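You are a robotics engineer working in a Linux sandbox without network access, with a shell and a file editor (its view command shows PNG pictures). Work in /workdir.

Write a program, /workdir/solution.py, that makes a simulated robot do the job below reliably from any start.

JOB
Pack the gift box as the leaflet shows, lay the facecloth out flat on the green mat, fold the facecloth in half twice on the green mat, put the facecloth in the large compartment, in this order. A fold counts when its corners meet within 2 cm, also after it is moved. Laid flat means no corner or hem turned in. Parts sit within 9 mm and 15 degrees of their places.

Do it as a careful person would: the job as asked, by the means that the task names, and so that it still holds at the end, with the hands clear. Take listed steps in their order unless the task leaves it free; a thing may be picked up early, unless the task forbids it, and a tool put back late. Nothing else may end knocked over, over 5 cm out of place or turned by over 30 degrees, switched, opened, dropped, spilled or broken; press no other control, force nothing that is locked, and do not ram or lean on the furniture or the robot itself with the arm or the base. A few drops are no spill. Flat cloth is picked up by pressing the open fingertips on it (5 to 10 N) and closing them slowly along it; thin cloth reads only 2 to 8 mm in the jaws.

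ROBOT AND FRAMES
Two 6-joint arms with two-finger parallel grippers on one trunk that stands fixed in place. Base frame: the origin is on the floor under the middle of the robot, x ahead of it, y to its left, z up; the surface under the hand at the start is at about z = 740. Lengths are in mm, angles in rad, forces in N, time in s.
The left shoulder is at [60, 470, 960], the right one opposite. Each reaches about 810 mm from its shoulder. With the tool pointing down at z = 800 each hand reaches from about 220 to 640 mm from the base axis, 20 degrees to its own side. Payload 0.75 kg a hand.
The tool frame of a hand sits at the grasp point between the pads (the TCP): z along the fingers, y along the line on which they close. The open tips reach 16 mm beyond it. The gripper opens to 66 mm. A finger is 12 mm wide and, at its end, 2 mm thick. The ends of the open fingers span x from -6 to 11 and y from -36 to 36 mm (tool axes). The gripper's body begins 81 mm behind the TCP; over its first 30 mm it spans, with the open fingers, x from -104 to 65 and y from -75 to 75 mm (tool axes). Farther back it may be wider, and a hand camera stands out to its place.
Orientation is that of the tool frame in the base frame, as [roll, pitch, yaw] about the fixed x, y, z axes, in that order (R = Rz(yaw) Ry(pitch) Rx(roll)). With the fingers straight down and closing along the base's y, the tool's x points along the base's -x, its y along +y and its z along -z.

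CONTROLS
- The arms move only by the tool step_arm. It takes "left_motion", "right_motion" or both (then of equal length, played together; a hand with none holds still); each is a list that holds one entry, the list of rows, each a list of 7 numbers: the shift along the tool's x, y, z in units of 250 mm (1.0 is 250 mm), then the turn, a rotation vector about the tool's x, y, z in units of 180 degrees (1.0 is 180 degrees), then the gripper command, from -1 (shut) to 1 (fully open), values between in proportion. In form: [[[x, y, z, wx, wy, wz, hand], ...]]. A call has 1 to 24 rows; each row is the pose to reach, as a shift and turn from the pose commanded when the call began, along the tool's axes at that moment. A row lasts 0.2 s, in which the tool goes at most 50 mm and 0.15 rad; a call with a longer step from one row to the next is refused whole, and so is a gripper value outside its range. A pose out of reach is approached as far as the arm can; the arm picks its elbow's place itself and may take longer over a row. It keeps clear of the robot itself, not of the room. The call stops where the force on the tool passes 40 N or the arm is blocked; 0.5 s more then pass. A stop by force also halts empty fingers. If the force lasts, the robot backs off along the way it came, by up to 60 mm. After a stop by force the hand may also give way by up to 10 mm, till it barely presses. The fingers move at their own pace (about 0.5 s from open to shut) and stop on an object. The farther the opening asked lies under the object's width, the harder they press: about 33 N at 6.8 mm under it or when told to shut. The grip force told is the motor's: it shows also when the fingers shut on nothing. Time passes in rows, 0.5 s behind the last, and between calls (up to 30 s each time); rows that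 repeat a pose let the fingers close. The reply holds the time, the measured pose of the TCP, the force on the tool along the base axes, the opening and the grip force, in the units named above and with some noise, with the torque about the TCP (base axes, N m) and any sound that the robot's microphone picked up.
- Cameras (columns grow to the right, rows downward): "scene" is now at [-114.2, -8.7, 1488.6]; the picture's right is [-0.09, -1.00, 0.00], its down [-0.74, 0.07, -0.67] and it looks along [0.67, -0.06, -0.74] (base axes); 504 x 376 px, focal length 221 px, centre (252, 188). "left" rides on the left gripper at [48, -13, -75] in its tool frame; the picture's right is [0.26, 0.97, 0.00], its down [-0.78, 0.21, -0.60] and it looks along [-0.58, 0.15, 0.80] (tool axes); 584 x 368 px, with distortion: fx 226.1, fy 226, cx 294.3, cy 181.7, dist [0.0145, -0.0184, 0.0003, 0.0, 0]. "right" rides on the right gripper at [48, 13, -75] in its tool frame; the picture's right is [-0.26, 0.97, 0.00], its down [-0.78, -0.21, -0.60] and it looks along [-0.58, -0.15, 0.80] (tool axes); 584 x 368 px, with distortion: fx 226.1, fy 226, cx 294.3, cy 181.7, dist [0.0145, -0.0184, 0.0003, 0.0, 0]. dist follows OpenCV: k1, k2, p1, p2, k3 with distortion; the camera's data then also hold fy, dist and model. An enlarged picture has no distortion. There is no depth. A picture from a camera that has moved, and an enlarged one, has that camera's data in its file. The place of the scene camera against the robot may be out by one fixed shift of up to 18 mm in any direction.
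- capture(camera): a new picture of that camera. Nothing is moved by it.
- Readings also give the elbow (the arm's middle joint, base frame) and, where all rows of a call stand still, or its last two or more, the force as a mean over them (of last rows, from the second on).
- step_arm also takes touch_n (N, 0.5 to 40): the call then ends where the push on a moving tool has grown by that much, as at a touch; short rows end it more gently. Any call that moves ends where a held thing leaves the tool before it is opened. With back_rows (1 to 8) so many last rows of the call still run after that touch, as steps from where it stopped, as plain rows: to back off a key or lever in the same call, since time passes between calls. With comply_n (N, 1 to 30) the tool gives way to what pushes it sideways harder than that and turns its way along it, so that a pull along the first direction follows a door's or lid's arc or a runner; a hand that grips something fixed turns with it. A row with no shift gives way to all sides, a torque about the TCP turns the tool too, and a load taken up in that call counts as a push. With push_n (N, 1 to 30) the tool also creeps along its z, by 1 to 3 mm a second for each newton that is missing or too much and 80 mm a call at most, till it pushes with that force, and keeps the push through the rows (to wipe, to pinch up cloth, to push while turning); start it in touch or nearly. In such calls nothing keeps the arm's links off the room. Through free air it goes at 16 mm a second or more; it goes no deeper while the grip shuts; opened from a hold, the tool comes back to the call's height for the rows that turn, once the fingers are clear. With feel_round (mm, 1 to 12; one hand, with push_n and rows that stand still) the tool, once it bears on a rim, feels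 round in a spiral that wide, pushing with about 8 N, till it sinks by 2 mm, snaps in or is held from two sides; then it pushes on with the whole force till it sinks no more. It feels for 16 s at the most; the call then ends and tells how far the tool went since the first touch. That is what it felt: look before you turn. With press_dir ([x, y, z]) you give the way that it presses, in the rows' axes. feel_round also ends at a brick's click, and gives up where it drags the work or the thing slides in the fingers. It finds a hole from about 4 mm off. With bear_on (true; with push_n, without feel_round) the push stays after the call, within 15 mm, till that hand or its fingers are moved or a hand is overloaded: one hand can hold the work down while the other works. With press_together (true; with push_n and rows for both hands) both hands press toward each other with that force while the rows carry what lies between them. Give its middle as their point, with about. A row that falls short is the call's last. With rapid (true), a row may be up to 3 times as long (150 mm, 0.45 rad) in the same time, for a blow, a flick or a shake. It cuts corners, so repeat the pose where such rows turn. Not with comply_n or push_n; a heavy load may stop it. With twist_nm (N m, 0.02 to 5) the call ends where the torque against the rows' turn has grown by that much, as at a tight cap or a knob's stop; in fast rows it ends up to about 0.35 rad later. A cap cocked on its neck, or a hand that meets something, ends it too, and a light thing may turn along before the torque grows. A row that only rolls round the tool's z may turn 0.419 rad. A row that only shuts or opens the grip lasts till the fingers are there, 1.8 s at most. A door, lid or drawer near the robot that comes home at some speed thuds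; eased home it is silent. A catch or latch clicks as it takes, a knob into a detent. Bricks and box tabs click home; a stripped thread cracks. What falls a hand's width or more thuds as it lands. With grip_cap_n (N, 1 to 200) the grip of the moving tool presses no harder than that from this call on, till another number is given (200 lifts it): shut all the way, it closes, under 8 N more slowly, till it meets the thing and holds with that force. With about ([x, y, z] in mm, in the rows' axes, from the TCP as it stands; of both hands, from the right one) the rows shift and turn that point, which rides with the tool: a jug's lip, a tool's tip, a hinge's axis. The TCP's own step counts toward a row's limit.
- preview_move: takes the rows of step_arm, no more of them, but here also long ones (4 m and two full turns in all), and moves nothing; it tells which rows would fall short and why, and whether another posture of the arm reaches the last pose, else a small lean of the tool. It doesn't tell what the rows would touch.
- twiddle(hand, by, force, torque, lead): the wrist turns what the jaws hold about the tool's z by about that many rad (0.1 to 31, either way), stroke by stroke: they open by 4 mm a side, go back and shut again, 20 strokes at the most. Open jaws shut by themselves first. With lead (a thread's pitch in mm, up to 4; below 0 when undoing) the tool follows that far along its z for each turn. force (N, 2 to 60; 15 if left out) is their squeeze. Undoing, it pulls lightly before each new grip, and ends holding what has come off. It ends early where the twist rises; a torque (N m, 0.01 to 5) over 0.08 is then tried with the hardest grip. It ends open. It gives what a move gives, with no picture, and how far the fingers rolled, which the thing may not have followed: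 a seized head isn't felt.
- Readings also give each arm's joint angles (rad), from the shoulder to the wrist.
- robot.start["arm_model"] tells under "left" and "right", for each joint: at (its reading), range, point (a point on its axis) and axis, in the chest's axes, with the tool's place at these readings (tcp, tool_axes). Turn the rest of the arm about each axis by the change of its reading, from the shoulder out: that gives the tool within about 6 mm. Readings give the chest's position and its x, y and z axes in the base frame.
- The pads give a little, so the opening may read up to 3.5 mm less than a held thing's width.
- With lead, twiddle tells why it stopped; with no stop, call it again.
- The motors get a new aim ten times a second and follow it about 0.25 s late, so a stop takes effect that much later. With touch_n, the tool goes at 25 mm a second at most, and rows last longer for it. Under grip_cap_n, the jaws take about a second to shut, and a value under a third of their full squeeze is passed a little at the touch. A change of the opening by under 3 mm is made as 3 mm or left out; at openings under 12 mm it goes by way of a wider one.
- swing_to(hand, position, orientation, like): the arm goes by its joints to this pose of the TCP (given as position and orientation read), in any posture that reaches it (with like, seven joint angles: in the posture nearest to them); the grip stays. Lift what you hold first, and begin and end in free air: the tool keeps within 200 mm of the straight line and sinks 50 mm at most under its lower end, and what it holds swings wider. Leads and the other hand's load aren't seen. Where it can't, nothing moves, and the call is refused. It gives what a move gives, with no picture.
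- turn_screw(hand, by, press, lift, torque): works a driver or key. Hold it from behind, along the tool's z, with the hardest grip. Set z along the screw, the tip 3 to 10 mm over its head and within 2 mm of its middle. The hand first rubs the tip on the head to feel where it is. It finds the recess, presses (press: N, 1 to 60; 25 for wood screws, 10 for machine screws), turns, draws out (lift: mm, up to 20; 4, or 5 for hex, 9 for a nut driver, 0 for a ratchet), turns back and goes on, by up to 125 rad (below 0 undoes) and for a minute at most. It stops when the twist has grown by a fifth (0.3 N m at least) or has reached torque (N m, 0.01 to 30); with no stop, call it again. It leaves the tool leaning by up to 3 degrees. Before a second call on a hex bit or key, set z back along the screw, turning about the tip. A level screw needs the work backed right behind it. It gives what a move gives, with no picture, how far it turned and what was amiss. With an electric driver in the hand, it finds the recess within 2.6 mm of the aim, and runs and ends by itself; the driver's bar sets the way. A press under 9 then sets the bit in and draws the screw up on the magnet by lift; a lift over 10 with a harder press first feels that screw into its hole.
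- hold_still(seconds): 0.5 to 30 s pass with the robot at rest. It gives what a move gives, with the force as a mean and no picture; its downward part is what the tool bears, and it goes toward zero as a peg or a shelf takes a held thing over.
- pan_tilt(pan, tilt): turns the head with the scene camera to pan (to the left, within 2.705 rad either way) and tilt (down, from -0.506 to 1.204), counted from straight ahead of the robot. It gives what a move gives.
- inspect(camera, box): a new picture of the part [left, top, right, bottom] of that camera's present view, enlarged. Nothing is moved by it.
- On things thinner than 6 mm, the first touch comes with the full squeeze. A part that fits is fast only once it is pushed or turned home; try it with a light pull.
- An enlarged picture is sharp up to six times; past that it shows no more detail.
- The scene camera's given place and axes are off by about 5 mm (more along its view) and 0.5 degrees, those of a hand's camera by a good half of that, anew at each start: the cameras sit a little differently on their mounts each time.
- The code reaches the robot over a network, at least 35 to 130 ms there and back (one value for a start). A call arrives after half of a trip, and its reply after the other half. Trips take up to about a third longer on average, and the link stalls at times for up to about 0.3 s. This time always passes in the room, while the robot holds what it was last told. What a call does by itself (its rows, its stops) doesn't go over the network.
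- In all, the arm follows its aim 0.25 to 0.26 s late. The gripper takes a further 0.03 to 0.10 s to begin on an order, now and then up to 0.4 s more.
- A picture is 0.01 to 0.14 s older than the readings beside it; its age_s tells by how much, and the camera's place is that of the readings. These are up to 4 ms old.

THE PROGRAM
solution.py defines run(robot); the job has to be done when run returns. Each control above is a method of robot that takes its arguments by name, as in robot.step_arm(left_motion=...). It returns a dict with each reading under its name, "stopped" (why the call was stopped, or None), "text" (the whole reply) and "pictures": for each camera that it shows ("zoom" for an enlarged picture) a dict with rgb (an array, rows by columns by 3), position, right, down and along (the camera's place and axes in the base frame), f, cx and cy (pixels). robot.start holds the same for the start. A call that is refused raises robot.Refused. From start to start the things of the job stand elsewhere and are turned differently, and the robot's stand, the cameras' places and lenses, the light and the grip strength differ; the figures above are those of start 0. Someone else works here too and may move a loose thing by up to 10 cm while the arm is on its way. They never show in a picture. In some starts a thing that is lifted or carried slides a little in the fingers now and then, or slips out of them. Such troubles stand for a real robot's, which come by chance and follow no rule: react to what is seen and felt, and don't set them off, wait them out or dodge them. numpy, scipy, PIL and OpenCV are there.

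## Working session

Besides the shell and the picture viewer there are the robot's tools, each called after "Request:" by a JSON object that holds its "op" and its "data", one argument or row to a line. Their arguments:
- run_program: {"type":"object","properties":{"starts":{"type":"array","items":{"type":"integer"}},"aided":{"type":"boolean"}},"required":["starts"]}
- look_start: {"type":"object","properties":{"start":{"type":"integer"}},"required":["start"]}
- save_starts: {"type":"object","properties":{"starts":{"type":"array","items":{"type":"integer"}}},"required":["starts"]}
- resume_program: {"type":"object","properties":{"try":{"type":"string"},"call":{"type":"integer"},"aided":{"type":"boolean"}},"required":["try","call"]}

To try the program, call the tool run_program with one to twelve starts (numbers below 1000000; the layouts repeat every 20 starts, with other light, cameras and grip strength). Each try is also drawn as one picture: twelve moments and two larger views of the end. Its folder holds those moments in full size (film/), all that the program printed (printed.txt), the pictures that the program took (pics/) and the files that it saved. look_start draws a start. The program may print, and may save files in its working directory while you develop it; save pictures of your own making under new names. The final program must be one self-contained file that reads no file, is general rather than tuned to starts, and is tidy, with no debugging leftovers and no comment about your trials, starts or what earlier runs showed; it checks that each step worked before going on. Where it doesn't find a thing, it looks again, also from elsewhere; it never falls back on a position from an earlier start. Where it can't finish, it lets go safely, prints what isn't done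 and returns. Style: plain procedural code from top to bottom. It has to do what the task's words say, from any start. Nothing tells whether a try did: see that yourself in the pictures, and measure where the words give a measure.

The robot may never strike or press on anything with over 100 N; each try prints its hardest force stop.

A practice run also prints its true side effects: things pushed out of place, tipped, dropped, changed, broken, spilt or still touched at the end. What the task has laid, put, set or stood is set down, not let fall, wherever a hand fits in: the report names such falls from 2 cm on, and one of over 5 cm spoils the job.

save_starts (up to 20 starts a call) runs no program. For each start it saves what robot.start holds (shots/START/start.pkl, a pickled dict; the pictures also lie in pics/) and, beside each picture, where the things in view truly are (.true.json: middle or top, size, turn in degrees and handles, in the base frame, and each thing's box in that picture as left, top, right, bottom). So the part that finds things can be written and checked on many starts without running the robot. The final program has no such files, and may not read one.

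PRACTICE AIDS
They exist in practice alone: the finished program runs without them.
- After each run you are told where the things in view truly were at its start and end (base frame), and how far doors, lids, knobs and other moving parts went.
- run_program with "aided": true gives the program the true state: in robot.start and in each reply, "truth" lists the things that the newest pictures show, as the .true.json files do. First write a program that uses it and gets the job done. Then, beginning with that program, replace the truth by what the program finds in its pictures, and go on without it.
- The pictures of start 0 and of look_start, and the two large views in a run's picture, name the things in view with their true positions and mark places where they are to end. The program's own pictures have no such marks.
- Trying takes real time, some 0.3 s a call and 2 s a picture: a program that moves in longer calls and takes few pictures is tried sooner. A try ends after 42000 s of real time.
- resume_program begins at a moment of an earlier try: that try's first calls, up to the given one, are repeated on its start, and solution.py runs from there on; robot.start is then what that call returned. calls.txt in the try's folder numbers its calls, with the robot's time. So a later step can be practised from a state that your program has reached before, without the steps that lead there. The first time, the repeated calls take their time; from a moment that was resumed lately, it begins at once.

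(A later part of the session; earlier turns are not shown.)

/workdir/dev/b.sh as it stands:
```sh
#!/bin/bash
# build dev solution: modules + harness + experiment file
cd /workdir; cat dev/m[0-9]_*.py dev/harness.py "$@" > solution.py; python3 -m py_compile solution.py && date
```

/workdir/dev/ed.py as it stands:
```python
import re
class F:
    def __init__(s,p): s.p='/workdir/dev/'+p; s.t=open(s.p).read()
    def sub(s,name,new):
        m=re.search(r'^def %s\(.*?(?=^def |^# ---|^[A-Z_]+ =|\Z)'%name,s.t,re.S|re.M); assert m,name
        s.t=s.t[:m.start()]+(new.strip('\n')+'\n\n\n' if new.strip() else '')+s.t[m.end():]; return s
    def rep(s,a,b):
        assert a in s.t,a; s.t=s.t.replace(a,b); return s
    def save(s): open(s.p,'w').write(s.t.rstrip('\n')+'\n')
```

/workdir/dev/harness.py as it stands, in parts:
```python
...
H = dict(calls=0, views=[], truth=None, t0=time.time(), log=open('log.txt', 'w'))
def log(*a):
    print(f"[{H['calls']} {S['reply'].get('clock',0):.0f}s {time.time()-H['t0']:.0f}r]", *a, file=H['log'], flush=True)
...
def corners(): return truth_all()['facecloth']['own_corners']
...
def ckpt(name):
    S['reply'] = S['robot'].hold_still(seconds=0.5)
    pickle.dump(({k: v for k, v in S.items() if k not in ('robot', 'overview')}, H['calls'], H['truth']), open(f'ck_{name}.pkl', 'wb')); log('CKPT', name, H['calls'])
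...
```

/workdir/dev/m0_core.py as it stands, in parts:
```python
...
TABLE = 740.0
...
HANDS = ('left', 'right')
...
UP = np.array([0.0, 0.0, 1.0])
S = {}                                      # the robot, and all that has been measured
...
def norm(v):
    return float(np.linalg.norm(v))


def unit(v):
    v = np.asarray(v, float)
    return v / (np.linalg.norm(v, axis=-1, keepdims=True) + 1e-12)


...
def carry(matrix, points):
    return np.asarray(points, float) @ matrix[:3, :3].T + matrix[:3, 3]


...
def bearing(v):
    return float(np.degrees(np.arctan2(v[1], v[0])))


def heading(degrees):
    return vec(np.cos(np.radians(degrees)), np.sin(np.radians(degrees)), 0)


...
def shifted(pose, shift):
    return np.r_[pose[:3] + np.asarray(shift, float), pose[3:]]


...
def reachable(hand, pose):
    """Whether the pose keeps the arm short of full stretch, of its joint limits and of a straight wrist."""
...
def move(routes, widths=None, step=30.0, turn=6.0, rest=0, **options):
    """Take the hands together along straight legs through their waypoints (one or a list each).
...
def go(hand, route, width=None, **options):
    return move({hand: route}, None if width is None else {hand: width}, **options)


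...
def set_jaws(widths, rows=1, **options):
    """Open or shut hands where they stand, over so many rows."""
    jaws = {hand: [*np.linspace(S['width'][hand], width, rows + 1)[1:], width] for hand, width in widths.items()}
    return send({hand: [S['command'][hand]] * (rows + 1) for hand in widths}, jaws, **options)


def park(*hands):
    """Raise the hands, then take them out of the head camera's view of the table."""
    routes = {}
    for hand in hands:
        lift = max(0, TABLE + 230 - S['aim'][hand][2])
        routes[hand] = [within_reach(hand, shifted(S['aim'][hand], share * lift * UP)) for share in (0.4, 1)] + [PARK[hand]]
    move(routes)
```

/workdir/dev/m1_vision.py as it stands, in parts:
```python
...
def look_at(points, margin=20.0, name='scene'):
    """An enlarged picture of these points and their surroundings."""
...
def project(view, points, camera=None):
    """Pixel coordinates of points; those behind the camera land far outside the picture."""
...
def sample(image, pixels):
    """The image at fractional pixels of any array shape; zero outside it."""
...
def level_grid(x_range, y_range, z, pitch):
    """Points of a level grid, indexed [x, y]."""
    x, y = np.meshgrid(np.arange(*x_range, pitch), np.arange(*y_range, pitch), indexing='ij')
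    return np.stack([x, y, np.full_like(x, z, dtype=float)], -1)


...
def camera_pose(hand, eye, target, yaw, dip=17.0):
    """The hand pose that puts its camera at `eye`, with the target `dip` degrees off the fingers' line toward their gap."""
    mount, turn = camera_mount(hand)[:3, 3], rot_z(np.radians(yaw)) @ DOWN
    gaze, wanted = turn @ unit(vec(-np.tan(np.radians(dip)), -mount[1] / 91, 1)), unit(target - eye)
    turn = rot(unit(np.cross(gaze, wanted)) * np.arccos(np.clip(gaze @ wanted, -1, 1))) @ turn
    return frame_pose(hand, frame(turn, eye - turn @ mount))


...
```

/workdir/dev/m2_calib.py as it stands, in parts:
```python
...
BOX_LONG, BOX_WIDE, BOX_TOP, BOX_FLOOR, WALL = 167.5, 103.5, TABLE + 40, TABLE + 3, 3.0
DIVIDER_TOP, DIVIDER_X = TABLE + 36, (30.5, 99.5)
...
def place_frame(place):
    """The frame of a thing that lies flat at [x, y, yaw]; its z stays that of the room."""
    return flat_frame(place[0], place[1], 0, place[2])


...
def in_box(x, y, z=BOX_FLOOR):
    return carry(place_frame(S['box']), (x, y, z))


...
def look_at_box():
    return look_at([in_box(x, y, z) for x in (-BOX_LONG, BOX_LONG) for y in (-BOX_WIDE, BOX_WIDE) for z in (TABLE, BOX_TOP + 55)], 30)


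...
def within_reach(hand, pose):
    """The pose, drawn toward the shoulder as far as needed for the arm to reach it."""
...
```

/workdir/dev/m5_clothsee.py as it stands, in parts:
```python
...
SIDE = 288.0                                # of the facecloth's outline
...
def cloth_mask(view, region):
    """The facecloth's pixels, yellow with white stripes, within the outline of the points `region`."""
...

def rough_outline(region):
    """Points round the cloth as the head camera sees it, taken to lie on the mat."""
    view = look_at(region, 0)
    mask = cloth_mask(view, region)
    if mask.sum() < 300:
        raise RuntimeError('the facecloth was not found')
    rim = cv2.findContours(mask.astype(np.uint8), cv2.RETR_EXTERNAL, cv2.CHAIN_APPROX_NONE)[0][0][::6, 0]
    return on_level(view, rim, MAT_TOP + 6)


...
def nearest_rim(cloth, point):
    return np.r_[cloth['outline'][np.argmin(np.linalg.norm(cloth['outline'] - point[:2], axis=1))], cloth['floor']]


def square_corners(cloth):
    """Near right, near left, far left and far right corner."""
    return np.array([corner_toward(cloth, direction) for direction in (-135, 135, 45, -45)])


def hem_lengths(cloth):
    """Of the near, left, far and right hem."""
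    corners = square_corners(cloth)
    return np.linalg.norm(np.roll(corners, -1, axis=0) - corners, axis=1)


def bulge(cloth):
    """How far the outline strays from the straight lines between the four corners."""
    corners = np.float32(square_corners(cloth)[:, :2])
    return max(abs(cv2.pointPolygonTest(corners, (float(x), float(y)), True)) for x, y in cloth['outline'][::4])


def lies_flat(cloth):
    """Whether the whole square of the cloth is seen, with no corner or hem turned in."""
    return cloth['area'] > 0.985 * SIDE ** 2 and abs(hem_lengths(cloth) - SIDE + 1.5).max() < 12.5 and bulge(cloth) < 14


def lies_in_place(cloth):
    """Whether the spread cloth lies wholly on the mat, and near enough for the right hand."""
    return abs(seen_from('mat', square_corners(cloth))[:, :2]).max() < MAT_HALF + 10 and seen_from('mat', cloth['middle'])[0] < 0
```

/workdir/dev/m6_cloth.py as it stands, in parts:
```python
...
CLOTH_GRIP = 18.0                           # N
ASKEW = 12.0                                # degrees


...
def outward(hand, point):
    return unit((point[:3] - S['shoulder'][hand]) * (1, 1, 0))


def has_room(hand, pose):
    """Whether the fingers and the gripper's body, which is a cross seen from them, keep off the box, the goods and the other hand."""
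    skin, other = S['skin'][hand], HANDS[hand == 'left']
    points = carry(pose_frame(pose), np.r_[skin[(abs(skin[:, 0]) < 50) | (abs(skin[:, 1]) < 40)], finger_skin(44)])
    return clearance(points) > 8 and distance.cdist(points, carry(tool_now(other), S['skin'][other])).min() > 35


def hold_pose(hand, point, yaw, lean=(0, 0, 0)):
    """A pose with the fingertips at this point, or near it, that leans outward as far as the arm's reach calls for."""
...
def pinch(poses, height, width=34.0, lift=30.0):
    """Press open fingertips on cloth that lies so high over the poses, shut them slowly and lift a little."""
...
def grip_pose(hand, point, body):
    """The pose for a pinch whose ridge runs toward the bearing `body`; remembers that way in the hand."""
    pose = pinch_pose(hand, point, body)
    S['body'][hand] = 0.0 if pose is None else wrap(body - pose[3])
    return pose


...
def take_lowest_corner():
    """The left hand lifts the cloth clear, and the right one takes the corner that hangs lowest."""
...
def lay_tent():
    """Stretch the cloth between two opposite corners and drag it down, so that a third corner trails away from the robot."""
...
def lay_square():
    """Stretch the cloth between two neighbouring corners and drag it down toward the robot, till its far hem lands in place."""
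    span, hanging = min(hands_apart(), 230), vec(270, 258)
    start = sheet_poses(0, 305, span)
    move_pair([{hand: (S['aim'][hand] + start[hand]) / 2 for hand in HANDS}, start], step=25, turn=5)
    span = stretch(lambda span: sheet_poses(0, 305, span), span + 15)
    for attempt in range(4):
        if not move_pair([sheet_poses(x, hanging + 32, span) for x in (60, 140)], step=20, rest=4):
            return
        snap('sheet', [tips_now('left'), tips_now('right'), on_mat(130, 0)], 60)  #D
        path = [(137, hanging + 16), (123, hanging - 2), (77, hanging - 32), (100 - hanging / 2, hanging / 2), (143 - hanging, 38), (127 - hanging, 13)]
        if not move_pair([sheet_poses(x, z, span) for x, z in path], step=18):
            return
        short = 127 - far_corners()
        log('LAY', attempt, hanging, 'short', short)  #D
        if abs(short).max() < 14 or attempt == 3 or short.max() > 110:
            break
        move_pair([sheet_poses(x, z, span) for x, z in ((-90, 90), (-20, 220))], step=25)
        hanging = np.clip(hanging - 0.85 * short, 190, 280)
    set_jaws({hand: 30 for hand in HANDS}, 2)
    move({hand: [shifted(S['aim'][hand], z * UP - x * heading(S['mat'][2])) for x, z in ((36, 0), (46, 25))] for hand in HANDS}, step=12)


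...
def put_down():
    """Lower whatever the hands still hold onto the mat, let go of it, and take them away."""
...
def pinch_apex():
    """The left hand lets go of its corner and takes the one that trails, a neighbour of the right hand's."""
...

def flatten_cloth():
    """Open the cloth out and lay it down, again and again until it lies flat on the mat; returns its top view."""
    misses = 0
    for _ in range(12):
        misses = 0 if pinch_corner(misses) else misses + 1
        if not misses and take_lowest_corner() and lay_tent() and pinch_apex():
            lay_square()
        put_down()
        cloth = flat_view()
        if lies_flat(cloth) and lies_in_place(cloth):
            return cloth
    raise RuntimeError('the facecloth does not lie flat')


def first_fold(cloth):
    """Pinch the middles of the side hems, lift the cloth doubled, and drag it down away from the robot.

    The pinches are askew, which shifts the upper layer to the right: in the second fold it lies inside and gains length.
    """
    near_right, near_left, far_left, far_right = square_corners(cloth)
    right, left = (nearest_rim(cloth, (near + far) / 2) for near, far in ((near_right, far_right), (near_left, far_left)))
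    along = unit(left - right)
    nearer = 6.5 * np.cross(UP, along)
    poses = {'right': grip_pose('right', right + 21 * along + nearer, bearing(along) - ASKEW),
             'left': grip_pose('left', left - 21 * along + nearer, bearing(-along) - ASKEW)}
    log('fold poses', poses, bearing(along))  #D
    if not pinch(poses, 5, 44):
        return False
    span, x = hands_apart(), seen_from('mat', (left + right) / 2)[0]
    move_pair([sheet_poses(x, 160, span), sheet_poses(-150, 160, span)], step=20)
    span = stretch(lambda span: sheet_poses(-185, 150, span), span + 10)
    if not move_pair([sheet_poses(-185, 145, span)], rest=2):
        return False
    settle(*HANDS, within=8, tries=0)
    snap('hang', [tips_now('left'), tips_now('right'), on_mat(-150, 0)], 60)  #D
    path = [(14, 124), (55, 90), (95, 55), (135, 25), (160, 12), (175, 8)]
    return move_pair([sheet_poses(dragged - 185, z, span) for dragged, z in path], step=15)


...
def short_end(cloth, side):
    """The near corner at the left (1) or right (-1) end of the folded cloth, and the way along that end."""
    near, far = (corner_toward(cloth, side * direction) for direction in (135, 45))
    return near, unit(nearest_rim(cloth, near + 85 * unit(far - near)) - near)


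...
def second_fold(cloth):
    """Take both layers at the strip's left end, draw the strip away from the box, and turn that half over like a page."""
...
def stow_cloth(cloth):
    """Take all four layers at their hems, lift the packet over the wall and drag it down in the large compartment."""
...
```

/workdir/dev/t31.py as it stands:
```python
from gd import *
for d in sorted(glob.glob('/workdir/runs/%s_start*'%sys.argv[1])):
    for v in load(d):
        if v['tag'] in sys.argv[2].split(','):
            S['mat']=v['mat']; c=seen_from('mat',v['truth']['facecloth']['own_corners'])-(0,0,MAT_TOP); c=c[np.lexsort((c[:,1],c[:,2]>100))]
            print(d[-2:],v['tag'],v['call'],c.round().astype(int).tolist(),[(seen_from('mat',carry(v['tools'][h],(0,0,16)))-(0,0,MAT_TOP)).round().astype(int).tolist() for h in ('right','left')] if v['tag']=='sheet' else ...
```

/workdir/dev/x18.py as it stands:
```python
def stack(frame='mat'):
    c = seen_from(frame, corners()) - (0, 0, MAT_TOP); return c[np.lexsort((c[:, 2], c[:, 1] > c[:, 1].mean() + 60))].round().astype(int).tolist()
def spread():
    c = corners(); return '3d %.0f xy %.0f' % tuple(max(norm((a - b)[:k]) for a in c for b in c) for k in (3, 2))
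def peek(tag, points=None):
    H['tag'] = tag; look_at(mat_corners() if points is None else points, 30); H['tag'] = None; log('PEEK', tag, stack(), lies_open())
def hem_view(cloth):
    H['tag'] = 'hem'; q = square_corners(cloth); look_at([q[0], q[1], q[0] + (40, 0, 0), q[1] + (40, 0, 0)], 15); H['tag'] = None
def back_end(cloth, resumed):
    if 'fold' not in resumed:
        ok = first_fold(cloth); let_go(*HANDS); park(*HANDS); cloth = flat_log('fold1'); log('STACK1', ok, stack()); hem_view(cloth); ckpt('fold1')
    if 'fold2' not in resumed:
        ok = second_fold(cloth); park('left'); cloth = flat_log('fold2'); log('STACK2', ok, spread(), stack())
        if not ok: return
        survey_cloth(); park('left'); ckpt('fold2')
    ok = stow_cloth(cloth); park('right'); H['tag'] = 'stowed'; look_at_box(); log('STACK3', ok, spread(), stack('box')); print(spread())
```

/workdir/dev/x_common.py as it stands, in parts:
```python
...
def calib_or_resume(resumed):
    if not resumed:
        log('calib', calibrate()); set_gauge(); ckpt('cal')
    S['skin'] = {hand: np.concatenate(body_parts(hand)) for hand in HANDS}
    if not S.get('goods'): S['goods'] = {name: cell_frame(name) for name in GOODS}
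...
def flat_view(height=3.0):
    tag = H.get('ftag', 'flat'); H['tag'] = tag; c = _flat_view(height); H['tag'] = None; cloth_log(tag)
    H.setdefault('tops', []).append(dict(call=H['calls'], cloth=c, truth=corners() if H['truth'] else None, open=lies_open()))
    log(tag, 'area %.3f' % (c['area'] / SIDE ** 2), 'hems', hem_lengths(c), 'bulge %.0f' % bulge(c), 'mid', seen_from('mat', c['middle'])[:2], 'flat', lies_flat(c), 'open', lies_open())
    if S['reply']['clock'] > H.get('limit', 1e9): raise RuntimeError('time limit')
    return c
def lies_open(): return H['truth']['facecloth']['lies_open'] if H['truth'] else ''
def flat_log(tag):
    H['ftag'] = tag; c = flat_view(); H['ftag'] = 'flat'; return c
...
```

```bash
cd /workdir/dev
for r in 033 034 035; do python3 t31.py $r flat | awk '$NF>=0.85' | sed 's/ flat//; s/, /,/g' | cut -c1-90; done
```

```text
18 113 [[36,-151,3],[-210,-129,2],[107,120,3],[-176,142,7]] 0.96
18 123 [[-161,-133,9],[70,-132,5],[127,117,4],[-151,126,6]] 0.89
18 281 [[87,-156,9],[-194,-137,1],[116,131,3],[-172,142,5]] 0.98
18 290 [[119,-143,8],[-166,-133,3],[119,128,3],[-163,132,6]] 0.94
t2 106 [[-173,-148,3],[111,-133,3],[-181,138,9],[105,146,3]] 1.0
t2 116 [[-172,-144,3],[111,-133,3],[-170,135,9],[116,138,3]] 0.99
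t2 187 [[88,-138,9],[-195,-138,-1],[78,142,3],[-191,145,-1]] 1.0
t2 196 [[113,-144,9],[-171,-130,3],[108,134,7],[-169,137,3]] 0.96
t2 264 [[-140,-136,21],[88,-133,6],[-111,141,9],[84,154,9]] 0.86
t2 341 [[56,-143,3],[-149,-128,17],[86,138,3],[-115,140,14]] 0.86
t5 103 [[-186,-153,-1],[87,-139,3],[-203,128,3],[82,147,3]] 0.99
t5 113 [[109,-141,3],[-175,-141,3],[-185,122,8],[97,140,3]] 0.97
t5 200 [[97,-148,4],[-170,-144,3],[114,140,8],[-171,141,11]] 0.97
t5 270 [[78,-140,3],[-187,-140,1],[-182,143,9],[107,145,3]] 0.97
t5 280 [[115,-151,3],[-163,-134,4],[117,132,3],[-166,133,9]] 0.95
t5 357 [[-173,-151,4],[111,-139,5],[-195,129,-1],[86,147,3]] 0.98
t9 182 [[79,-125,3],[-153,-119,29],[82,158,3],[-119,159,9]] 0.86
t9 211 [[79,-125,3],[-163,-113,32],[82,158,3],[-119,159,9]] 0.86
t9 241 [[79,-125,3],[-164,-114,33],[82,158,3],[-119,159,9]] 0.86
t9 318 [[-168,-142,3],[113,-140,10],[-165,141,12],[118,145,5]] 1.0
t9 398 [[52,-171,3],[-153,-139,3],[113,109,5],[-170,136,10]] 0.89
```

```bash
cd /workdir/dev; ls -d ../runs/03[345]*; for r in 033 034; do python3 t31.py $r flat,laid 2>&1| tail -24 | sed 's/ flat//; s/, /,/g' | cut -c1-90; done
```

```text
../runs/033_start1
../runs/033_start12
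../runs/033_start15
../runs/033_start18
../runs/034_start19
../runs/034_start5
../runs/034_start7
../runs/034_start9
../runs/035_start18
../runs/035_start2
../runs/035_start5
../runs/035_start9
t1 laid 109 [[50,-143,3],[-202,-120,11],[87,125,3],[-162,139,13]] 0.9
t1 laid 120 [[69,-153,4],[-183,-131,8],[102,122,3],[-140,153,8]] 0.92
t1 laid 141 [[-177,-138,4],[72,-135,3],[-178,148,4],[79,153,3]] 0.88
t1 laid 152 [[-172,-138,5],[113,-121,3],[-170,149,3],[108,155,3]] 0.94
t1 laid 172 [[-202,-132,0],[83,-129,3],[-173,152,4],[80,160,3]] 0.96
t1 laid 183 [[-167,-136,4],[106,-115,3],[-170,151,3],[109,152,3]] 0.95
12 laid 107 [[-149,-140,6],[119,-119,3],[-173,141,10],[111,161,3]] 0.94
12 laid 108 [[-149,-140,6],[119,-119,3],[-173,141,10],[111,161,3]] 0.94
12 laid 127 [[77,-135,3],[-207,-130,0],[-186,145,4],[81,154,3]] 0.96
12 laid 138 [[-175,-134,6],[107,-123,3],[111,145,3],[-175,151,3]] 0.97
12 laid 158 [[79,-136,3],[-178,-134,4],[-187,148,3],[82,153,3]] 0.9
12 laid 169 [[-173,-134,5],[89,-132,3],[115,144,3],[-171,153,3]] 0.93
15 laid 102 [[119,-141,3],[-165,-136,3],[120,147,3],[-167,148,9]] 1.0
15 laid 103 [[119,-141,3],[-165,-136,3],[120,147,3],[-167,148,9]] 1.0
15 laid 125 [[78,-139,3],[-204,-129,0],[-199,148,-4],[83,149,3]] 0.99
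15 laid 136 [[99,-133,3],[-189,-132,4],[108,143,3],[-175,155,3]] 0.98
15 laid 154 [[-195,-135,-1],[89,-128,3],[-203,142,-2],[81,160,3]] 0.98
15 laid 165 [[-167,-138,5],[109,-118,3],[-176,150,3],[110,154,3]] 0.96
18 laid 113 [[82,-147,3],[-198,-113,7],[101,138,4],[-167,164,7]] 0.97
18 laid 124 [[83,-147,3],[-182,-119,7],[119,131,4],[-151,167,6]] 0.95
18 laid 145 [[77,-139,3],[-180,-136,4],[80,150,3],[-173,151,5]] 0.9
18 laid 156 [[-167,-138,6],[92,-135,3],[110,143,3],[-172,151,3]] 0.93
18 laid 180 [[71,-146,3],[-214,-121,1],[78,142,3],[-202,154,-2]] 0.98
18 laid 182 [[71,-146,3],[-214,-121,1],[78,142,3],[-202,154,-2]] 0.98
19 laid 110 [[-189,-116,-1],[94,-103,3],[-197,161,12],[85,184,3]] 1.0
19 laid 183 [[88,-125,10],[-120,-116,21],[-130,160,39],[83,162,6]] 0.84
19 laid 270 [[-165,-124,7],[121,-108,9],[-182,154,10],[102,179,3]] 1.0
t5 laid 85 [[85,4,23],[-18,24,2],[51,52,9],[-109,117,3]] 0.28
t5 laid 162 [[78,-132,3],[-206,-110,-5],[101,153,3],[-186,167,8]] 1.0
t5 laid 242 [[37,-151,3],[-225,-108,-9],[112,119,5],[-173,160,10]] 0.97
t7 laid 111 [[-159,-141,4],[127,-128,3],[-174,142,12],[109,159,3]] 1.0
t7 laid 198 [[-163,-138,7],[122,-138,7],[-174,142,7],[113,149,4]] 0.99
t7 laid 274 [[72,-146,3],[-208,-121,-2],[106,139,7],[-179,159,13]] 0.99
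t9 laid 116 [[64,-156,3],[-213,-119,-1],[102,130,3],[-185,156,6]] 0.98
t9 laid 146 [[64,-156,3],[-213,-119,-1],[102,130,3],[-185,156,6]] 0.98
t9 laid 176 [[64,-156,3],[-213,-119,-1],[102,130,3],[-185,156,6]] 0.98
t9 laid 207 [[64,-156,3],[-213,-119,-1],[102,130,3],[-185,156,6]] 0.98
```

```bash
cd /workdir/dev
cat > /tmp/e.py <<'EOF'
from ed import F
f=F('m6_cloth.py')
f.rep('''    set_jaws({hand: 30 for hand in HANDS}, 2)
    move({hand: [shifted(S['aim'][hand], z * UP - x * heading(S['mat'][2])) for x, z in ((36, 0), (46, 25))] for hand in HANDS}, step=12)
''','')
f.rep('''        if abs(short).max() < 14 or attempt == 3 or short.max() > 110:
            break
''','''        if abs(short).max() < 14 or attempt == 3 or short.max() > 110:
            return
''')
f.rep("ASKEW = 12.0                                # degrees\n","")
f.rep('''    The pinches are askew, which shifts the upper layer to the right: in the second fold it lies inside and gains length.
    """
    near_right, near_left, far_left, far_right = square_corners(cloth)
    right, left = (nearest_rim(cloth, (near + far) / 2) for near, far in ((near_right, far_right), (near_left, far_left)))
    along = unit(left - right)
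    nearer = 6.5 * np.cross(UP, along)
    poses = {'right': grip_pose('right', right + 21 * along + nearer, bearing(along) - ASKEW),
             'left': grip_pose('left', left - 21 * along + nearer, bearing(-along) - ASKEW)}
''','''    The fold is a little askew, which shifts the upper layer to the right: in the second fold it lies inside and gains length.
    """
    near_right, near_left, far_left, far_right = square_corners(cloth)
    right, left = (nearest_rim(cloth, (near + far) / 2 + nearer * unit(near - far))
                   for near, far, nearer in ((near_right, far_right, 9.5), (near_left, far_left, 2)))
    along = unit(left - right)
    poses = {'right': grip_pose('right', right + 20 * along, bearing(along)), 'left': grip_pose('left', left - 20 * along, bearing(-along))}
''')
f.sub('flatten_cloth','''def fetch_cloth():
    """The right hand brings the cloth back onto the mat if it lies in the box or over its wall."""
    for _ in range(4):
        view = look_at(compartment(70), 20)
        inside = ndimage.distance_transform_edt(cloth_mask(view, compartment(70)))
        spots = carry(place_frame(S['box']), level_grid((-130, -50), (-60, 71), BOX_FLOOR, 10).reshape(-1, 3))
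        depths = sample(inside, project(view, spots + 12 * UP)) * norm(spots[0] - view['frame'][:3, 3]) / view['focal'][0]
        if depths.max() < 8:
            return
        if pinch({'right': grip_pose('right', spots[depths.argmax()], S['box'][2] + 90)}, 30, 44):
            go('right', [hold_pose('right', in_box(-90, y, TABLE + z), S['aim']['right'][3]) for y, z in ((20, 200), (40, 370))], step=25)
        put_down()


def flatten_cloth():
    """Open the cloth out and lay it down, again and again until it lies flat on the mat; returns its top view."""
    misses = 0
    for _ in range(14):
        fetch_cloth()
        cloth = flat_view()
        if lies_flat(cloth) and lies_in_place(cloth):
            return cloth
        misses = 0 if pinch_corner(misses) else misses + 1
        if not misses and take_lowest_corner() and lay_tent() and pinch_apex():
            lay_square()
        put_down()
    raise RuntimeError('the facecloth does not lie flat')
''')
f.save()
f=F('m5_clothsee.py')
f.rep('''def rough_outline(''','''def compartment(height):
    """The corners of the large compartment, on its floor and so high over it."""
    return np.array([in_box(x, y, BOX_FLOOR + z) for x in (WALL - BOX_LONG, DIVIDER_X[0]) for y in (-BOX_WIDE, BOX_WIDE) for z in (0, height)])


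def rough_outline(''')
f.rep("abs(hem_lengths(cloth) - SIDE + 1.5).max() < 12.5 and bulge(cloth) < 14","abs(hem_lengths(cloth) - SIDE + 2.5).max() < 13.5 and bulge(cloth) < 16")
f.save()
EOF
PYTHONPATH=. python3 /tmp/e.py
python3 - <<'EOF'
s=open('x_common.py').read()
s=s.replace("    if S['reply']['clock'] > H.get('limit', 1e9): raise RuntimeError('time limit')\n","")
s+='''_pinch_corner = pinch_corner
def pinch_corner(skip):
    if time.time() - H['t0'] > H.get('limit', 1e9): raise RuntimeError('time limit')
    return _pinch_corner(skip)
'''
open('x_common.py','w').write(s)
s=open('x18.py').read()
s=s[:s.index('def back_end')]+'''def fold1_text():
    r0, r1, l0, l1 = np.array(stack(), float)
    return 'a %.0f b %.0f sR %.0f sL %.0f' % (r0[0] - r1[0], l0[0] - l1[0], r0[1] - r1[1], l0[1] - l1[1])
def close_views(tag, hand, point):
    for turn, slant in ((0, 5), (35, 35)):
        out = heading(bearing(outward(hand, point)) + turn)
        pose = camera_pose(hand, point + 190 * (np.cos(np.radians(slant)) * UP - np.sin(np.radians(slant)) * out), point, bearing(out))
        if reachable(hand, pose) and has_room(hand, pose):
            go(hand, [within_reach(hand, shifted(pose, 70 * UP)), pose], 66, rest=2, step=40); H['tag'] = tag; look_at([point], 60, hand); H['tag'] = None
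    park(hand)
def back_end(cloth, resumed, k=''):
    if 'fold' not in resumed:
        ok = first_fold(cloth); put_down(); cloth = flat_log('fold1'); log('STACK1', ok, fold1_text(), stack()); hem_view(cloth); ckpt('fold1%s' % k)
        if not ok or not 0.5 < cloth['area'] / SIDE ** 2 < 0.58: return 'f1'
    if 'fold2' not in resumed:
        ok = second_fold(cloth); put_down(); cloth = flat_log('fold2'); log('STACK2', ok, spread(), stack())
        if not ok or cloth['area'] / SIDE ** 2 > 0.33: return 'f2'
        close_views('packet', 'right', short_end(cloth, -1)[0] + 10 * UP); ckpt('fold2%s' % k)
    ok = stow_cloth(cloth); put_down(); H['tag'] = 'stowed'; look_at_box(); H['tag'] = None; log('STACK3', ok, spread(), stack('box'))
    close_views('boxed', 'right', corners().mean(axis=0))
    return spread()
'''
open('x18.py','w').write(s)
EOF
cat > x21.py <<'EOF'
def experiment(resumed):
    calib_or_resume(resumed); H['watch'] = True; H['limit'] = 2400; out = []
    try:
        for k in range(9):
            cloth = flatten_cloth(); log('ACCEPT', lies_open(), stack()); ckpt('fine%d' % k); out.append(back_end(cloth, '', k))
    finally: print(out)
EOF
cd ..; dev/b.sh dev/x_common.py dev/x18.py dev/x21.py
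```

```text
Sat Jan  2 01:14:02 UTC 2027
```

Request:
{"op": "run_program", "data": {
  "starts": [0,6,11,14],
  "aided": true
}}

```text
start 0: the program ran to its end; ended at 1001 s after 561 calls; force stops 0; side effects: none; picture: runs/041_start0/film.png
truly, at the start (base frame, mm): gift box middle [451.0, -225.0, 760.0], turned -90.0 degrees; squid can middle [551.0, -403.0, 790.0], turned -120.0 degrees; meat loaf can middle [382.0, -421.0, 790.0], turned -83.0 degrees; bean can middle [462.0, -380.0, 790.0], turned 61.0 degrees; soap pack middle [494.0, -493.0, 790.0], turned -87.0 degrees; candle pack middle [337.0, -525.0, 801.0], turned -93.0 degrees; coffee pack middle [580.0, -493.0, 791.0], turned -88.0 degrees; biscuit pack middle [429.0, -528.0, 796.0], turned 3.0 degrees; facecloth middle [440.0, 68.0, 768.0], its own corners [[410.0, 137.0, 756.0], [469.0, 82.0, 746.0], [485.0, 137.0, 767.0], [342.0, -16.0, 747.0]], 21% lying open; green mat top [446.0, 97.0, 744.0], turned -89.0 degrees; large compartment top [384.0, -225.0, 743.0], turned -90.0 degrees; green mat middle [446.0, 97.0, 742.0], turned -89.0 degrees; gift goods board middle [451.0, -445.0, 743.0], turned -90.0 degrees
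truly, at the end (base frame, mm): gift box middle [451.0, -225.0, 760.0], turned -90.0 degrees; squid can middle [551.0, -403.0, 790.0], turned -120.0 degrees; meat loaf can middle [382.0, -421.0, 790.0], turned -83.0 degrees; bean can middle [462.0, -380.0, 790.0], turned 61.0 degrees; soap pack middle [494.0, -493.0, 790.0], turned -87.0 degrees; candle pack middle [337.0, -525.0, 801.0], turned -93.0 degrees; coffee pack middle [580.0, -493.0, 791.0], turned -88.0 degrees; biscuit pack middle [429.0, -528.0, 796.0], turned 3.0 degrees; facecloth middle [399.0, 52.0, 762.0], its own corners [[380.0, 0.0, 747.0], [490.0, 132.0, 747.0], [399.0, 0.0, 747.0], [346.0, -40.0, 747.0]], 34% lying open; green mat top [447.0, 95.0, 744.0], turned -88.0 degrees; large compartment top [384.0, -225.0, 743.0], turned -90.0 degrees; gift goods board middle [451.0, -445.0, 743.0], turned -90.0 degrees
['3d 31 xy 24', '3d 26 xy 21']
RuntimeError: time limit

start 6: the program ran to its end; ended at 956 s after 598 calls; force stops 1, the hardest at 50 N; side effects: none; picture: runs/041_start6/film.png
truly, at the start (base frame, mm): gift box middle [451.0, -125.0, 760.0], turned -90.0 degrees; squid can middle [551.0, -303.0, 790.0], turned -120.0 degrees; meat loaf can middle [364.0, -470.0, 784.0], turned -106.0 degrees; bean can middle [389.0, -292.0, 790.0], turned 150.0 degrees; soap pack middle [494.0, -393.0, 790.0], turned -87.0 degrees; candle pack middle [489.0, -478.0, 795.0], turned -122.0 degrees; coffee pack middle [580.0, -393.0, 791.0], turned -88.0 degrees; biscuit pack middle [369.0, -373.0, 796.0], turned 59.0 degrees; facecloth middle [462.0, 205.0, 766.0], its own corners [[454.0, 269.0, 768.0], [494.0, 210.0, 746.0], [510.0, 261.0, 751.0], [335.0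, 153.0, 750.0]], 24% lying open; green mat top [438.0, 180.0, 744.0], turned -89.0 degrees; large compartment top [384.0, -125.0, 743.0], turned -90.0 degrees; gift goods board middle [451.0, -345.0, 743.0], turned -90.0 degrees; green mat middle [438.0, 180.0, 742.0], turned -89.0 degrees
truly, at the end (base frame, mm): gift box middle [451.0, -125.0, 760.0], turned -90.0 degrees; squid can middle [551.0, -303.0, 790.0], turned -120.0 degrees; meat loaf can middle [364.0, -470.0, 784.0], turned -106.0 degrees; bean can middle [389.0, -292.0, 790.0], turned 150.0 degrees; soap pack middle [494.0, -393.0, 790.0], turned -87.0 degrees; candle pack middle [489.0, -478.0, 795.0], turned -122.0 degrees; coffee pack middle [580.0, -393.0, 791.0], turned -88.0 degrees; biscuit pack middle [369.0, -373.0, 796.0], turned 59.0 degrees; facecloth middle [415.0, 181.0, 749.0], its own corners [[534.0, 40.0, 750.0], [297.0, 53.0, 773.0], [267.0, 298.0, 759.0], [552.0, 327.0, 747.0]], 87% lying open; green mat top [438.0, 180.0, 744.0], turned -89.0 degrees; large compartment top [384.0, -125.0, 743.0], turned -90.0 degrees
['f2']
RuntimeError: time limit

start 11: the program ran to its end; ended at 851 s after 499 calls; force stops 0; side effects: none; picture: runs/041_start11/film.png
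truly, at the start (base frame, mm): gift box middle [473.0, -223.0, 760.0], turned -90.0 degrees; squid can middle [551.0, -403.0, 790.0], turned -120.0 degrees; meat loaf can middle [357.0, -464.0, 790.0], turned -12.0 degrees; bean can middle [334.0, -381.0, 790.0], turned -2.0 degrees; soap pack middle [441.0, -484.0, 790.0], turned -125.0 degrees; candle pack middle [319.0, -574.0, 795.0], turned -165.0 degrees; coffee pack middle [580.0, -493.0, 791.0], turned -88.0 degrees; biscuit pack middle [419.0, -579.0, 790.0], turned -169.0 degrees; facecloth middle [409.0, 73.0, 764.0], its own corners [[402.0, 159.0, 758.0], [446.0, 90.0, 746.0], [501.0, 20.0, 747.0], [296.0, 36.0, 747.0]], 28% lying open; green mat top [451.0, 93.0, 744.0], turned -89.0 degrees; large compartment top [406.0, -223.0, 743.0], turned -90.0 degrees; green mat middle [451.0, 93.0, 742.0], turned -89.0 degrees; gift goods board middle [451.0, -445.0, 743.0], turned -90.0 degrees
truly, at the end (base frame, mm): gift box middle [474.0, -223.0, 760.0], turned -90.0 degrees; squid can middle [551.0, -403.0, 790.0], turned -120.0 degrees; meat loaf can middle [357.0, -464.0, 790.0], turned -12.0 degrees; bean can middle [334.0, -381.0, 790.0], turned -2.0 degrees; soap pack middle [441.0, -484.0, 790.0], turned -125.0 degrees; candle pack middle [319.0, -574.0, 795.0], turned -165.0 degrees; coffee pack middle [580.0, -493.0, 791.0], turned -88.0 degrees; biscuit pack middle [419.0, -579.0, 790.0], turned -169.0 degrees; facecloth middle [386.0, 39.0, 766.0], its own corners [[374.0, -50.0, 747.0], [385.0, 51.0, 746.0], [375.0, 83.0, 749.0], [345.0, -56.0, 748.0]], 21% lying open; green mat top [451.0, 93.0, 744.0], turned -89.0 degrees; large compartment top [406.0, -223.0, 743.0], turned -90.0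 degrees; gift goods board middle [451.0, -445.0, 743.0], turned -90.0 degrees
['3d 33 xy 33']
RuntimeError: time limit

start 14: the program ran to its end; ended at 922 s after 509 calls; force stops 0; side effects: none; picture: runs/041_start14/film.png
truly, at the start (base frame, mm): gift box middle [451.0, -225.0, 760.0], turned -90.0 degrees; squid can middle [551.0, -403.0, 790.0], turned -120.0 degrees; meat loaf can middle [375.0, -385.0, 790.0], turned 0.0 degrees; bean can middle [451.0, -403.0, 790.0], turned -40.0 degrees; soap pack middle [494.0, -493.0, 790.0], turned -87.0 degrees; candle pack middle [404.0, -583.0, 795.0], turned 39.0 degrees; coffee pack middle [580.0, -493.0, 791.0], turned -88.0 degrees; biscuit pack middle [320.0, -524.0, 796.0], turned -48.0 degrees; facecloth middle [484.0, 69.0, 768.0], its own corners [[460.0, 146.0, 762.0], [515.0, 82.0, 746.0], [548.0, 122.0, 772.0], [378.0, 0.0, 748.0]], 22% lying open; green mat top [450.0, 84.0, 744.0], turned -91.0 degrees; large compartment top [384.0, -225.0, 743.0], turned -90.0 degrees; green mat middle [450.0, 84.0, 742.0], turned -91.0 degrees; gift goods board middle [451.0, -445.0, 743.0], turned -90.0 degrees; gift leaflet middle [765.0, -97.0, 873.0], turned -93.0 degrees
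truly, at the end (base frame, mm): gift box middle [451.0, -225.0, 760.0], turned -90.0 degrees; squid can middle [551.0, -403.0, 790.0], turned -120.0 degrees; meat loaf can middle [375.0, -385.0, 790.0], turned 0.0 degrees; bean can middle [451.0, -403.0, 790.0], turned -40.0 degrees; soap pack middle [494.0, -493.0, 790.0], turned -87.0 degrees; candle pack middle [404.0, -583.0, 795.0], turned 39.0 degrees; coffee pack middle [580.0, -493.0, 791.0], turned -88.0 degrees; biscuit pack middle [320.0, -524.0, 796.0], turned -48.0 degrees; facecloth middle [421.0, 29.0, 763.0], its own corners [[381.0, 1.0, 747.0], [509.0, 61.0, 753.0], [382.0, 49.0, 747.0], [379.0, -39.0, 747.0]], 28% lying open; large compartment top [384.0, -225.0, 743.0], turned -90.0 degrees; gift goods board middle [451.0, -445.0, 743.0], turned -90.0 degrees
['3d 34 xy 28', '3d 22 xy 16']
RuntimeError: time limit
```

```bash
cd /workdir; cat > dev/lg.sh <<'EOF'
#!/bin/bash
# lg.sh run regex [width]
for d in /workdir/runs/$1_start*; do echo "== ${d##*_}"; grep -E "$2" $d/log.txt | sed 's/array//g; s/^\[\([0-9]*\) [^]]*\]/\1/; s/  */ /g; s/, /,/g; s/\(\.[0-9][0-9][0-9]\)[0-9]*/\1/g; s/the commanded pose.*//; s/step_arm stopped in //' | cut -c1-${3:-130}; done
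EOF
chmod +x dev/lg.sh; dev/lg.sh 041 'STACK|TAKE|\] flat area|STOP|CLOSE| -> False|Error|fold[12] area'
```

```text
== start0
41 flat area 0.234 hems [139.5 143.6 90.5 220.4] bulge 34 mid [ 3.6 -33.2] flat False open 0.21
102 STOP row 1 (left hand): the held thing left the tool; 
126 flat area 0.892 hems [278.6 291.7 278.6 230.4] bulge 32 mid [-16.2 16.8] flat False open 0.87
139 STOP row 3 (left hand): the held thing left the tool; 
182 STOP row 3 (left hand): the held thing left the tool; 
209 flat area 1.022 hems [286.3 288.1 289.3 285. ] bulge 6 mid [-14.2 -3.2] flat True open 1.0
214 STOP row 1 (right hand): the held thing left the tool; 
229 fold1 area 0.552 hems [288.9 153.1 291.7 153.6] bulge 7 mid [-70.9 0.1] flat False open 0.52
229 STACK1 True a 3 b 2 sR -2 sL -3 [[-138,-148,3],[-141,-146,8],[-144,139,4],[-146,142,10]]
244 TAKE left 6.3 stayed 0.0 53.668 38.814 [[-138,-147,3],[-141,-141,8],[-139,106,59],[-145,113,82]]
255 fold2 area 0.291 hems [148.4 145.9 138.1 152.2] bulge 10 mid [-79.1 26. ] flat False open 0.27
255 STACK2 True 3d 24 xy 20 [[-154,-45,3],[-158,-42,7],[-152,-50,17],[-153,-30,22]]
272 TAKE right 11.1 stayed 0.0 51.493 43.146 [[-138,-17,66],[-148,-20,74],[-153,-24,98],[-155,0,108]]
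281 STACK3 True 3d 31 xy 24 [[-136,-67,2],[-145,-65,6],[-142,-66,19],[-147,-46,22]]
304 flat area 0.228 hems [ 94.7 158.2 117. 134. ] bulge 37 mid [-77.8 -77.9] flat False open 0.18
367 STOP row 2 (left hand): the held thing left the tool; 
368 STOP row 1 (left hand): the held thing left the tool; 
391 flat area 0.909 hems [265.6 290.8 285.5 242.7] bulge 16 mid [-13.6 14.1] flat False open 0.9
464 flat area 1.018 hems [277.5 287.5 288.6 288.4] bulge 7 mid [-17.3 -4.9] flat True open 1.0
469 STOP row 3 (right hand): the held thing left the tool; 
484 fold1 area 0.544 hems [288.2 149.4 292. 155.6] bulge 12 mid [-69.3 -6.1] flat False open 0.51
484 STACK1 True a -13 b -3 sR 11 sL 16 [[-139,-146,8],[-126,-157,11],[-144,142,3],[-141,126,20]]
499 TAKE left 6.3 stayed 0.0 52.861 35.392 [[-140,-145,8],[-128,-150,12],[-128,119,60],[-143,100,95]]
511 fold2 area 0.292 hems [143.5 151.9 128.6 165.8] bulge 13 mid [-74.1 24. ] flat False open 0.26
511 STACK2 True 3d 19 xy 15 [[-154,-44,6],[-142,-52,11],[-150,-40,13],[-148,-40,24]]
526 TAKE right 11.4 stayed 0.0 52.484 45.756 [[-142,-10,69],[-132,-8,73],[-147,-10,103],[-144,-1,118]]
535 STACK3 True 3d 26 xy 21 [[-139,-65,3],[-125,-77,5],[-137,-63,10],[-136,-59,21]]
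545 STOP row 3 (right hand): the held thing left the tool; 
546 STOP row 2 (right hand): the held thing left the tool; 
561 flat area 0.351 hems [158.5 198.2 151.2 127.6] bulge 35 mid [-41.4 -42.6] flat False open 0.34
 if time.time() - H['t0'] > H.get('limit',1e9): raise RuntimeError('time limit')
RuntimeError: time limit
== start11
41 flat area 0.303 hems [139. 135.5 91. 223.4] bulge 46 mid [-38.5 -30.1] flat False open 0.28
69 STOP row 12 (right hand): the held thing left the tool; 
73 lay_tent -> False {'left': (3.8,16.0,[225,268,220,35]),'right': (0.0,26.0,[400,323,400,317])}
81 flat area 0.305 hems [158.5 225.1 72.2 200.6] bulge 22 mid [-10. 10.] flat False open 0.3
138 STOP row 4 (left hand): the held thing left the tool; 
169 flat area 0.691 hems [245.8 279.7 275. 197.5] bulge 48 mid [-47. 32.2] flat False open 0.66
246 STOP row 2 (left hand): the held thing left the tool; 
253 STOP row 4 (left hand): the held thing left the tool; 
271 flat area 0.530 hems [272.1 286.5 367.9 7.6] bulge 32 mid [-77.8 42.5] flat False open 0.5
326 STOP row 2 (left hand): the held thing left the tool; 
344 flat area 0.953 hems [275.9 265. 279.1 275.2] bulge 25 mid [-24.7 0.4] flat False open 0.93
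407 flat area 0.997 hems [277.2 278.9 284.7 291.1] bulge 8 mid [-21.2 12.4] flat True open 0.98
426 fold1 area 0.559 hems [285.7 146.5 292.6 162.5] bulge 16 mid [-78. -4.] flat False open 0.54
426 STACK1 True a -25 b 0 sR 18 sL 14 [[-159,-136,3],[-134,-154,16],[-143,148,7],[-143,134,15]]
440 TAKE left 6.5 stayed 0.0 54.513 36.635 [[-159,-136,3],[-134,-152,17],[-121,121,56],[-145,108,90]]
450 fold2 area 0.295 hems [139.7 154.2 139.1 163. ] bulge 15 mid [-84.3 22. ] flat False open 0.27
450 STACK2 True 3d 33 xy 32 [[-166,-38,3],[-166,-33,9],[-144,-56,16],[-168,-36,20]]
458 CLOSE right 0 [331.1 28.1 773.3 -10.5 10. 54.1] scoop
459 CLOSE right 0 [331.7 31.4 773.9 -10.5 10. 54.1] scoop
467 TAKE right 10.6 stayed 0.0 50.307 43.994 [[-136,-14,56],[-166,-11,93],[-143,-23,106],[-168,-6,107]]
476 STACK3 True 3d 33 xy 33 [[-134,-65,2],[-137,-61,8],[-109,-77,13],[-137,-60,16]]
499 flat area 0.237 hems [186.9 103.3 174.8 73. ] bulge 49 mid [-54.1 -53.9] flat False open 0.21
 if time.time() - H['t0'] > H.get('limit',1e9): raise RuntimeError('time limit')
RuntimeError: time limit
== start14
41 flat area 0.246 hems [142.7 157. 96.6 204.1] bulge 37 mid [ 41.6 -16.4] flat False open 0.22
52 STOP row 4 (left hand): the held thing left the tool; 
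164 flat area 0.980 hems [274.4 285.7 287. 284.6] bulge 12 mid [-16.7 -8.7] flat False open 0.96
175 STOP row 2 (left hand): the held thing left the tool; 
176 STOP row 1 (left hand): the held thing left the tool; 
242 flat area 1.015 hems [275.1 282.6 289.9 290.5] bulge 7 mid [ -9.2 -14.1] flat True open 0.99
261 fold1 area 0.533 hems [286.4 150.4 289.7 146.1] bulge 7 mid [-73.6 -5.1] flat False open 0.51
261 STACK1 True a -14 b -1 sR 6 sL 4 [[-147,-148,4],[-133,-154,12],[-142,138,3],[-141,134,19]]
275 TAKE left 4.8 stayed 0.0 55.655 34.964 [[-147,-147,4],[-134,-153,12],[-127,113,77],[-147,95,93]]
286 fold2 area 0.294 hems [148.7 150.8 144.1 149.6] bulge 14 mid [-77.8 21.6] flat False open 0.27
286 STACK2 True 3d 29 xy 20 [[-157,-50,3],[-149,-50,11],[-155,-45,12],[-149,-32,24]]
294 CLOSE right -1 [344.8 16.9 773.3 -4.5 4.3 54.8] scoop
295 CLOSE right -1 [345.1 20.2 774.7 -4.5 4.3 54.8] scoop
303 TAKE right 10.5 stayed 0.0 54.716 46.823 [[-132,-26,65],[-147,-27,98],[-152,-23,100],[-146,-1,110]]
312 STACK3 True 3d 34 xy 28 [[-134,-72,3],[-131,-66,10],[-137,-60,12],[-134,-44,22]]
335 flat area 0.350 hems [134.3 185. 79.1 200.9] bulge 55 mid [-58. -37.7] flat False open 0.31
414 flat area 1.007 hems [284.3 290.5 288.5 281.2] bulge 7 mid [-22.2 -11.4] flat True open 0.99
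420 STOP row 2 (left hand): the held thing left the tool; 
434 fold1 area 0.553 hems [289.8 149.7 292.3 150.4] bulge 9 mid [-70.7 -0.3] flat False open 0.51
434 STACK1 True a 5 b 3 sR -3 sL -4 [[-140,-147,4],[-145,-144,9],[-139,140,3],[-142,144,8]]
449 TAKE left 8.7 stayed 0.0 54.387 35.859 [[-140,-147,4],[-145,-143,9],[-117,117,50],[-131,127,72]]
460 fold2 area 0.291 hems [145.3 145.8 134.8 161.5] bulge 10 mid [-76.7 26.5] flat False open 0.27
460 STACK2 True 3d 18 xy 14 [[-151,-41,4],[-156,-37,9],[-150,-50,15],[-149,-36,21]]
468 CLOSE right 4 [351.3 23.3 773.3 -3.3 3.1 54.9] scoop
477 TAKE right 10.5 stayed 0.0 53.000 47.885 [[-126,-13,66],[-140,-19,71],[-148,-23,103],[-147,3,118]]
486 STACK3 True 3d 22 xy 16 [[-132,-59,2],[-140,-63,8],[-133,-64,15],[-136,-48,21]]
509 flat area 0.317 hems [ 92.4 188.3 149.1 164.4] bulge 41 mid [-24. -60.2] flat False open 0.28
 if time.time() - H['t0'] > H.get('limit',1e9): raise RuntimeError('time limit')
RuntimeError: time limit
== start6
41 flat area 0.263 hems [152.6 143.8 82.1 245.3] bulge 36 mid [30.2 25.1] flat False open 0.24
94 STOP row 1 (left hand): the held thing left the tool; 
113 flat area 0.994 hems [277.3 288.2 289.4 286.6] bulge 10 mid [-14. 5.7] flat True open 0.98
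133 fold1 area 0.553 hems [287.8 146.3 291.3 161.9] bulge 12 mid [-74. -5.1] flat False open 0.53
133 STACK1 True a -24 b 2 sR 13 sL 10 [[-156,-140,4],[-132,-153,9],[-138,145,4],[-140,135,16]]
147 TAKE left 3.8 stayed 0.0 51.110 37.073 [[-156,-138,3],[-134,-147,9],[-106,119,39],[-134,124,79]]
157 fold2 area 0.386 hems [196.8 192.6 146.5 162.4] bulge 38 mid [-88.3 67.2] flat False open 0.36
157 STACK2 True 3d 203 xy 203 [[-163,-27,3],[-158,-24,9],[-143,-32,10],[-187,165,-1]]
159 flat area 0.386 hems [196.8 192.6 146.6 162.5] bulge 38 mid [-88.3 67.2] flat False open 0.36
170 STOP row 1 (left hand): the force on the tool passed its limit at 50 N (the readings are from after the stop); 
170 pinch -> False {'left': (24.0,2.7,[200,208,203,47])}
175 flat area 0.385 hems [199.3 192. 147.7 162.7] bulge 39 mid [-88.8 66.9] flat False open 0.36
255 flat area 0.613 hems [281.4 226.7 287.1 98.4] bulge 31 mid [-83.8 1.5] flat False open 0.6
308 STOP row 1 (left hand): the held thing left the tool; 
339 flat area 0.437 hems [297.8 78.1 325.1 20.1] bulge 106 mid [-103.8 57.5] flat False open 0.42
349 STOP row 2 (left hand): the held thing left the tool; 
350 STOP row 2 (left hand): the held thing left the tool; 
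396 STOP row 1 (left hand): the held thing left the tool; 
409 STOP row 2 (left hand): the held thing left the tool; 
432 flat area 0.827 hems [267.2 231.8 286.7 252.1] bulge 11 mid [0.7 1.5] flat False open 0.82
445 STOP row 3 (left hand): the held thing left the tool; 
449 STOP row 5 (left hand): the held thing left the tool; 
567 STOP row 3 (left hand): the held thing left the tool; 
598 flat area 0.879 hems [231.2 283.6 287.2 257.2] bulge 25 mid [-13.7 9.7] flat False open 0.87
 if time.time() - H['t0'] > H.get('limit',1e9): raise RuntimeError('time limit')
RuntimeError: time limit
```

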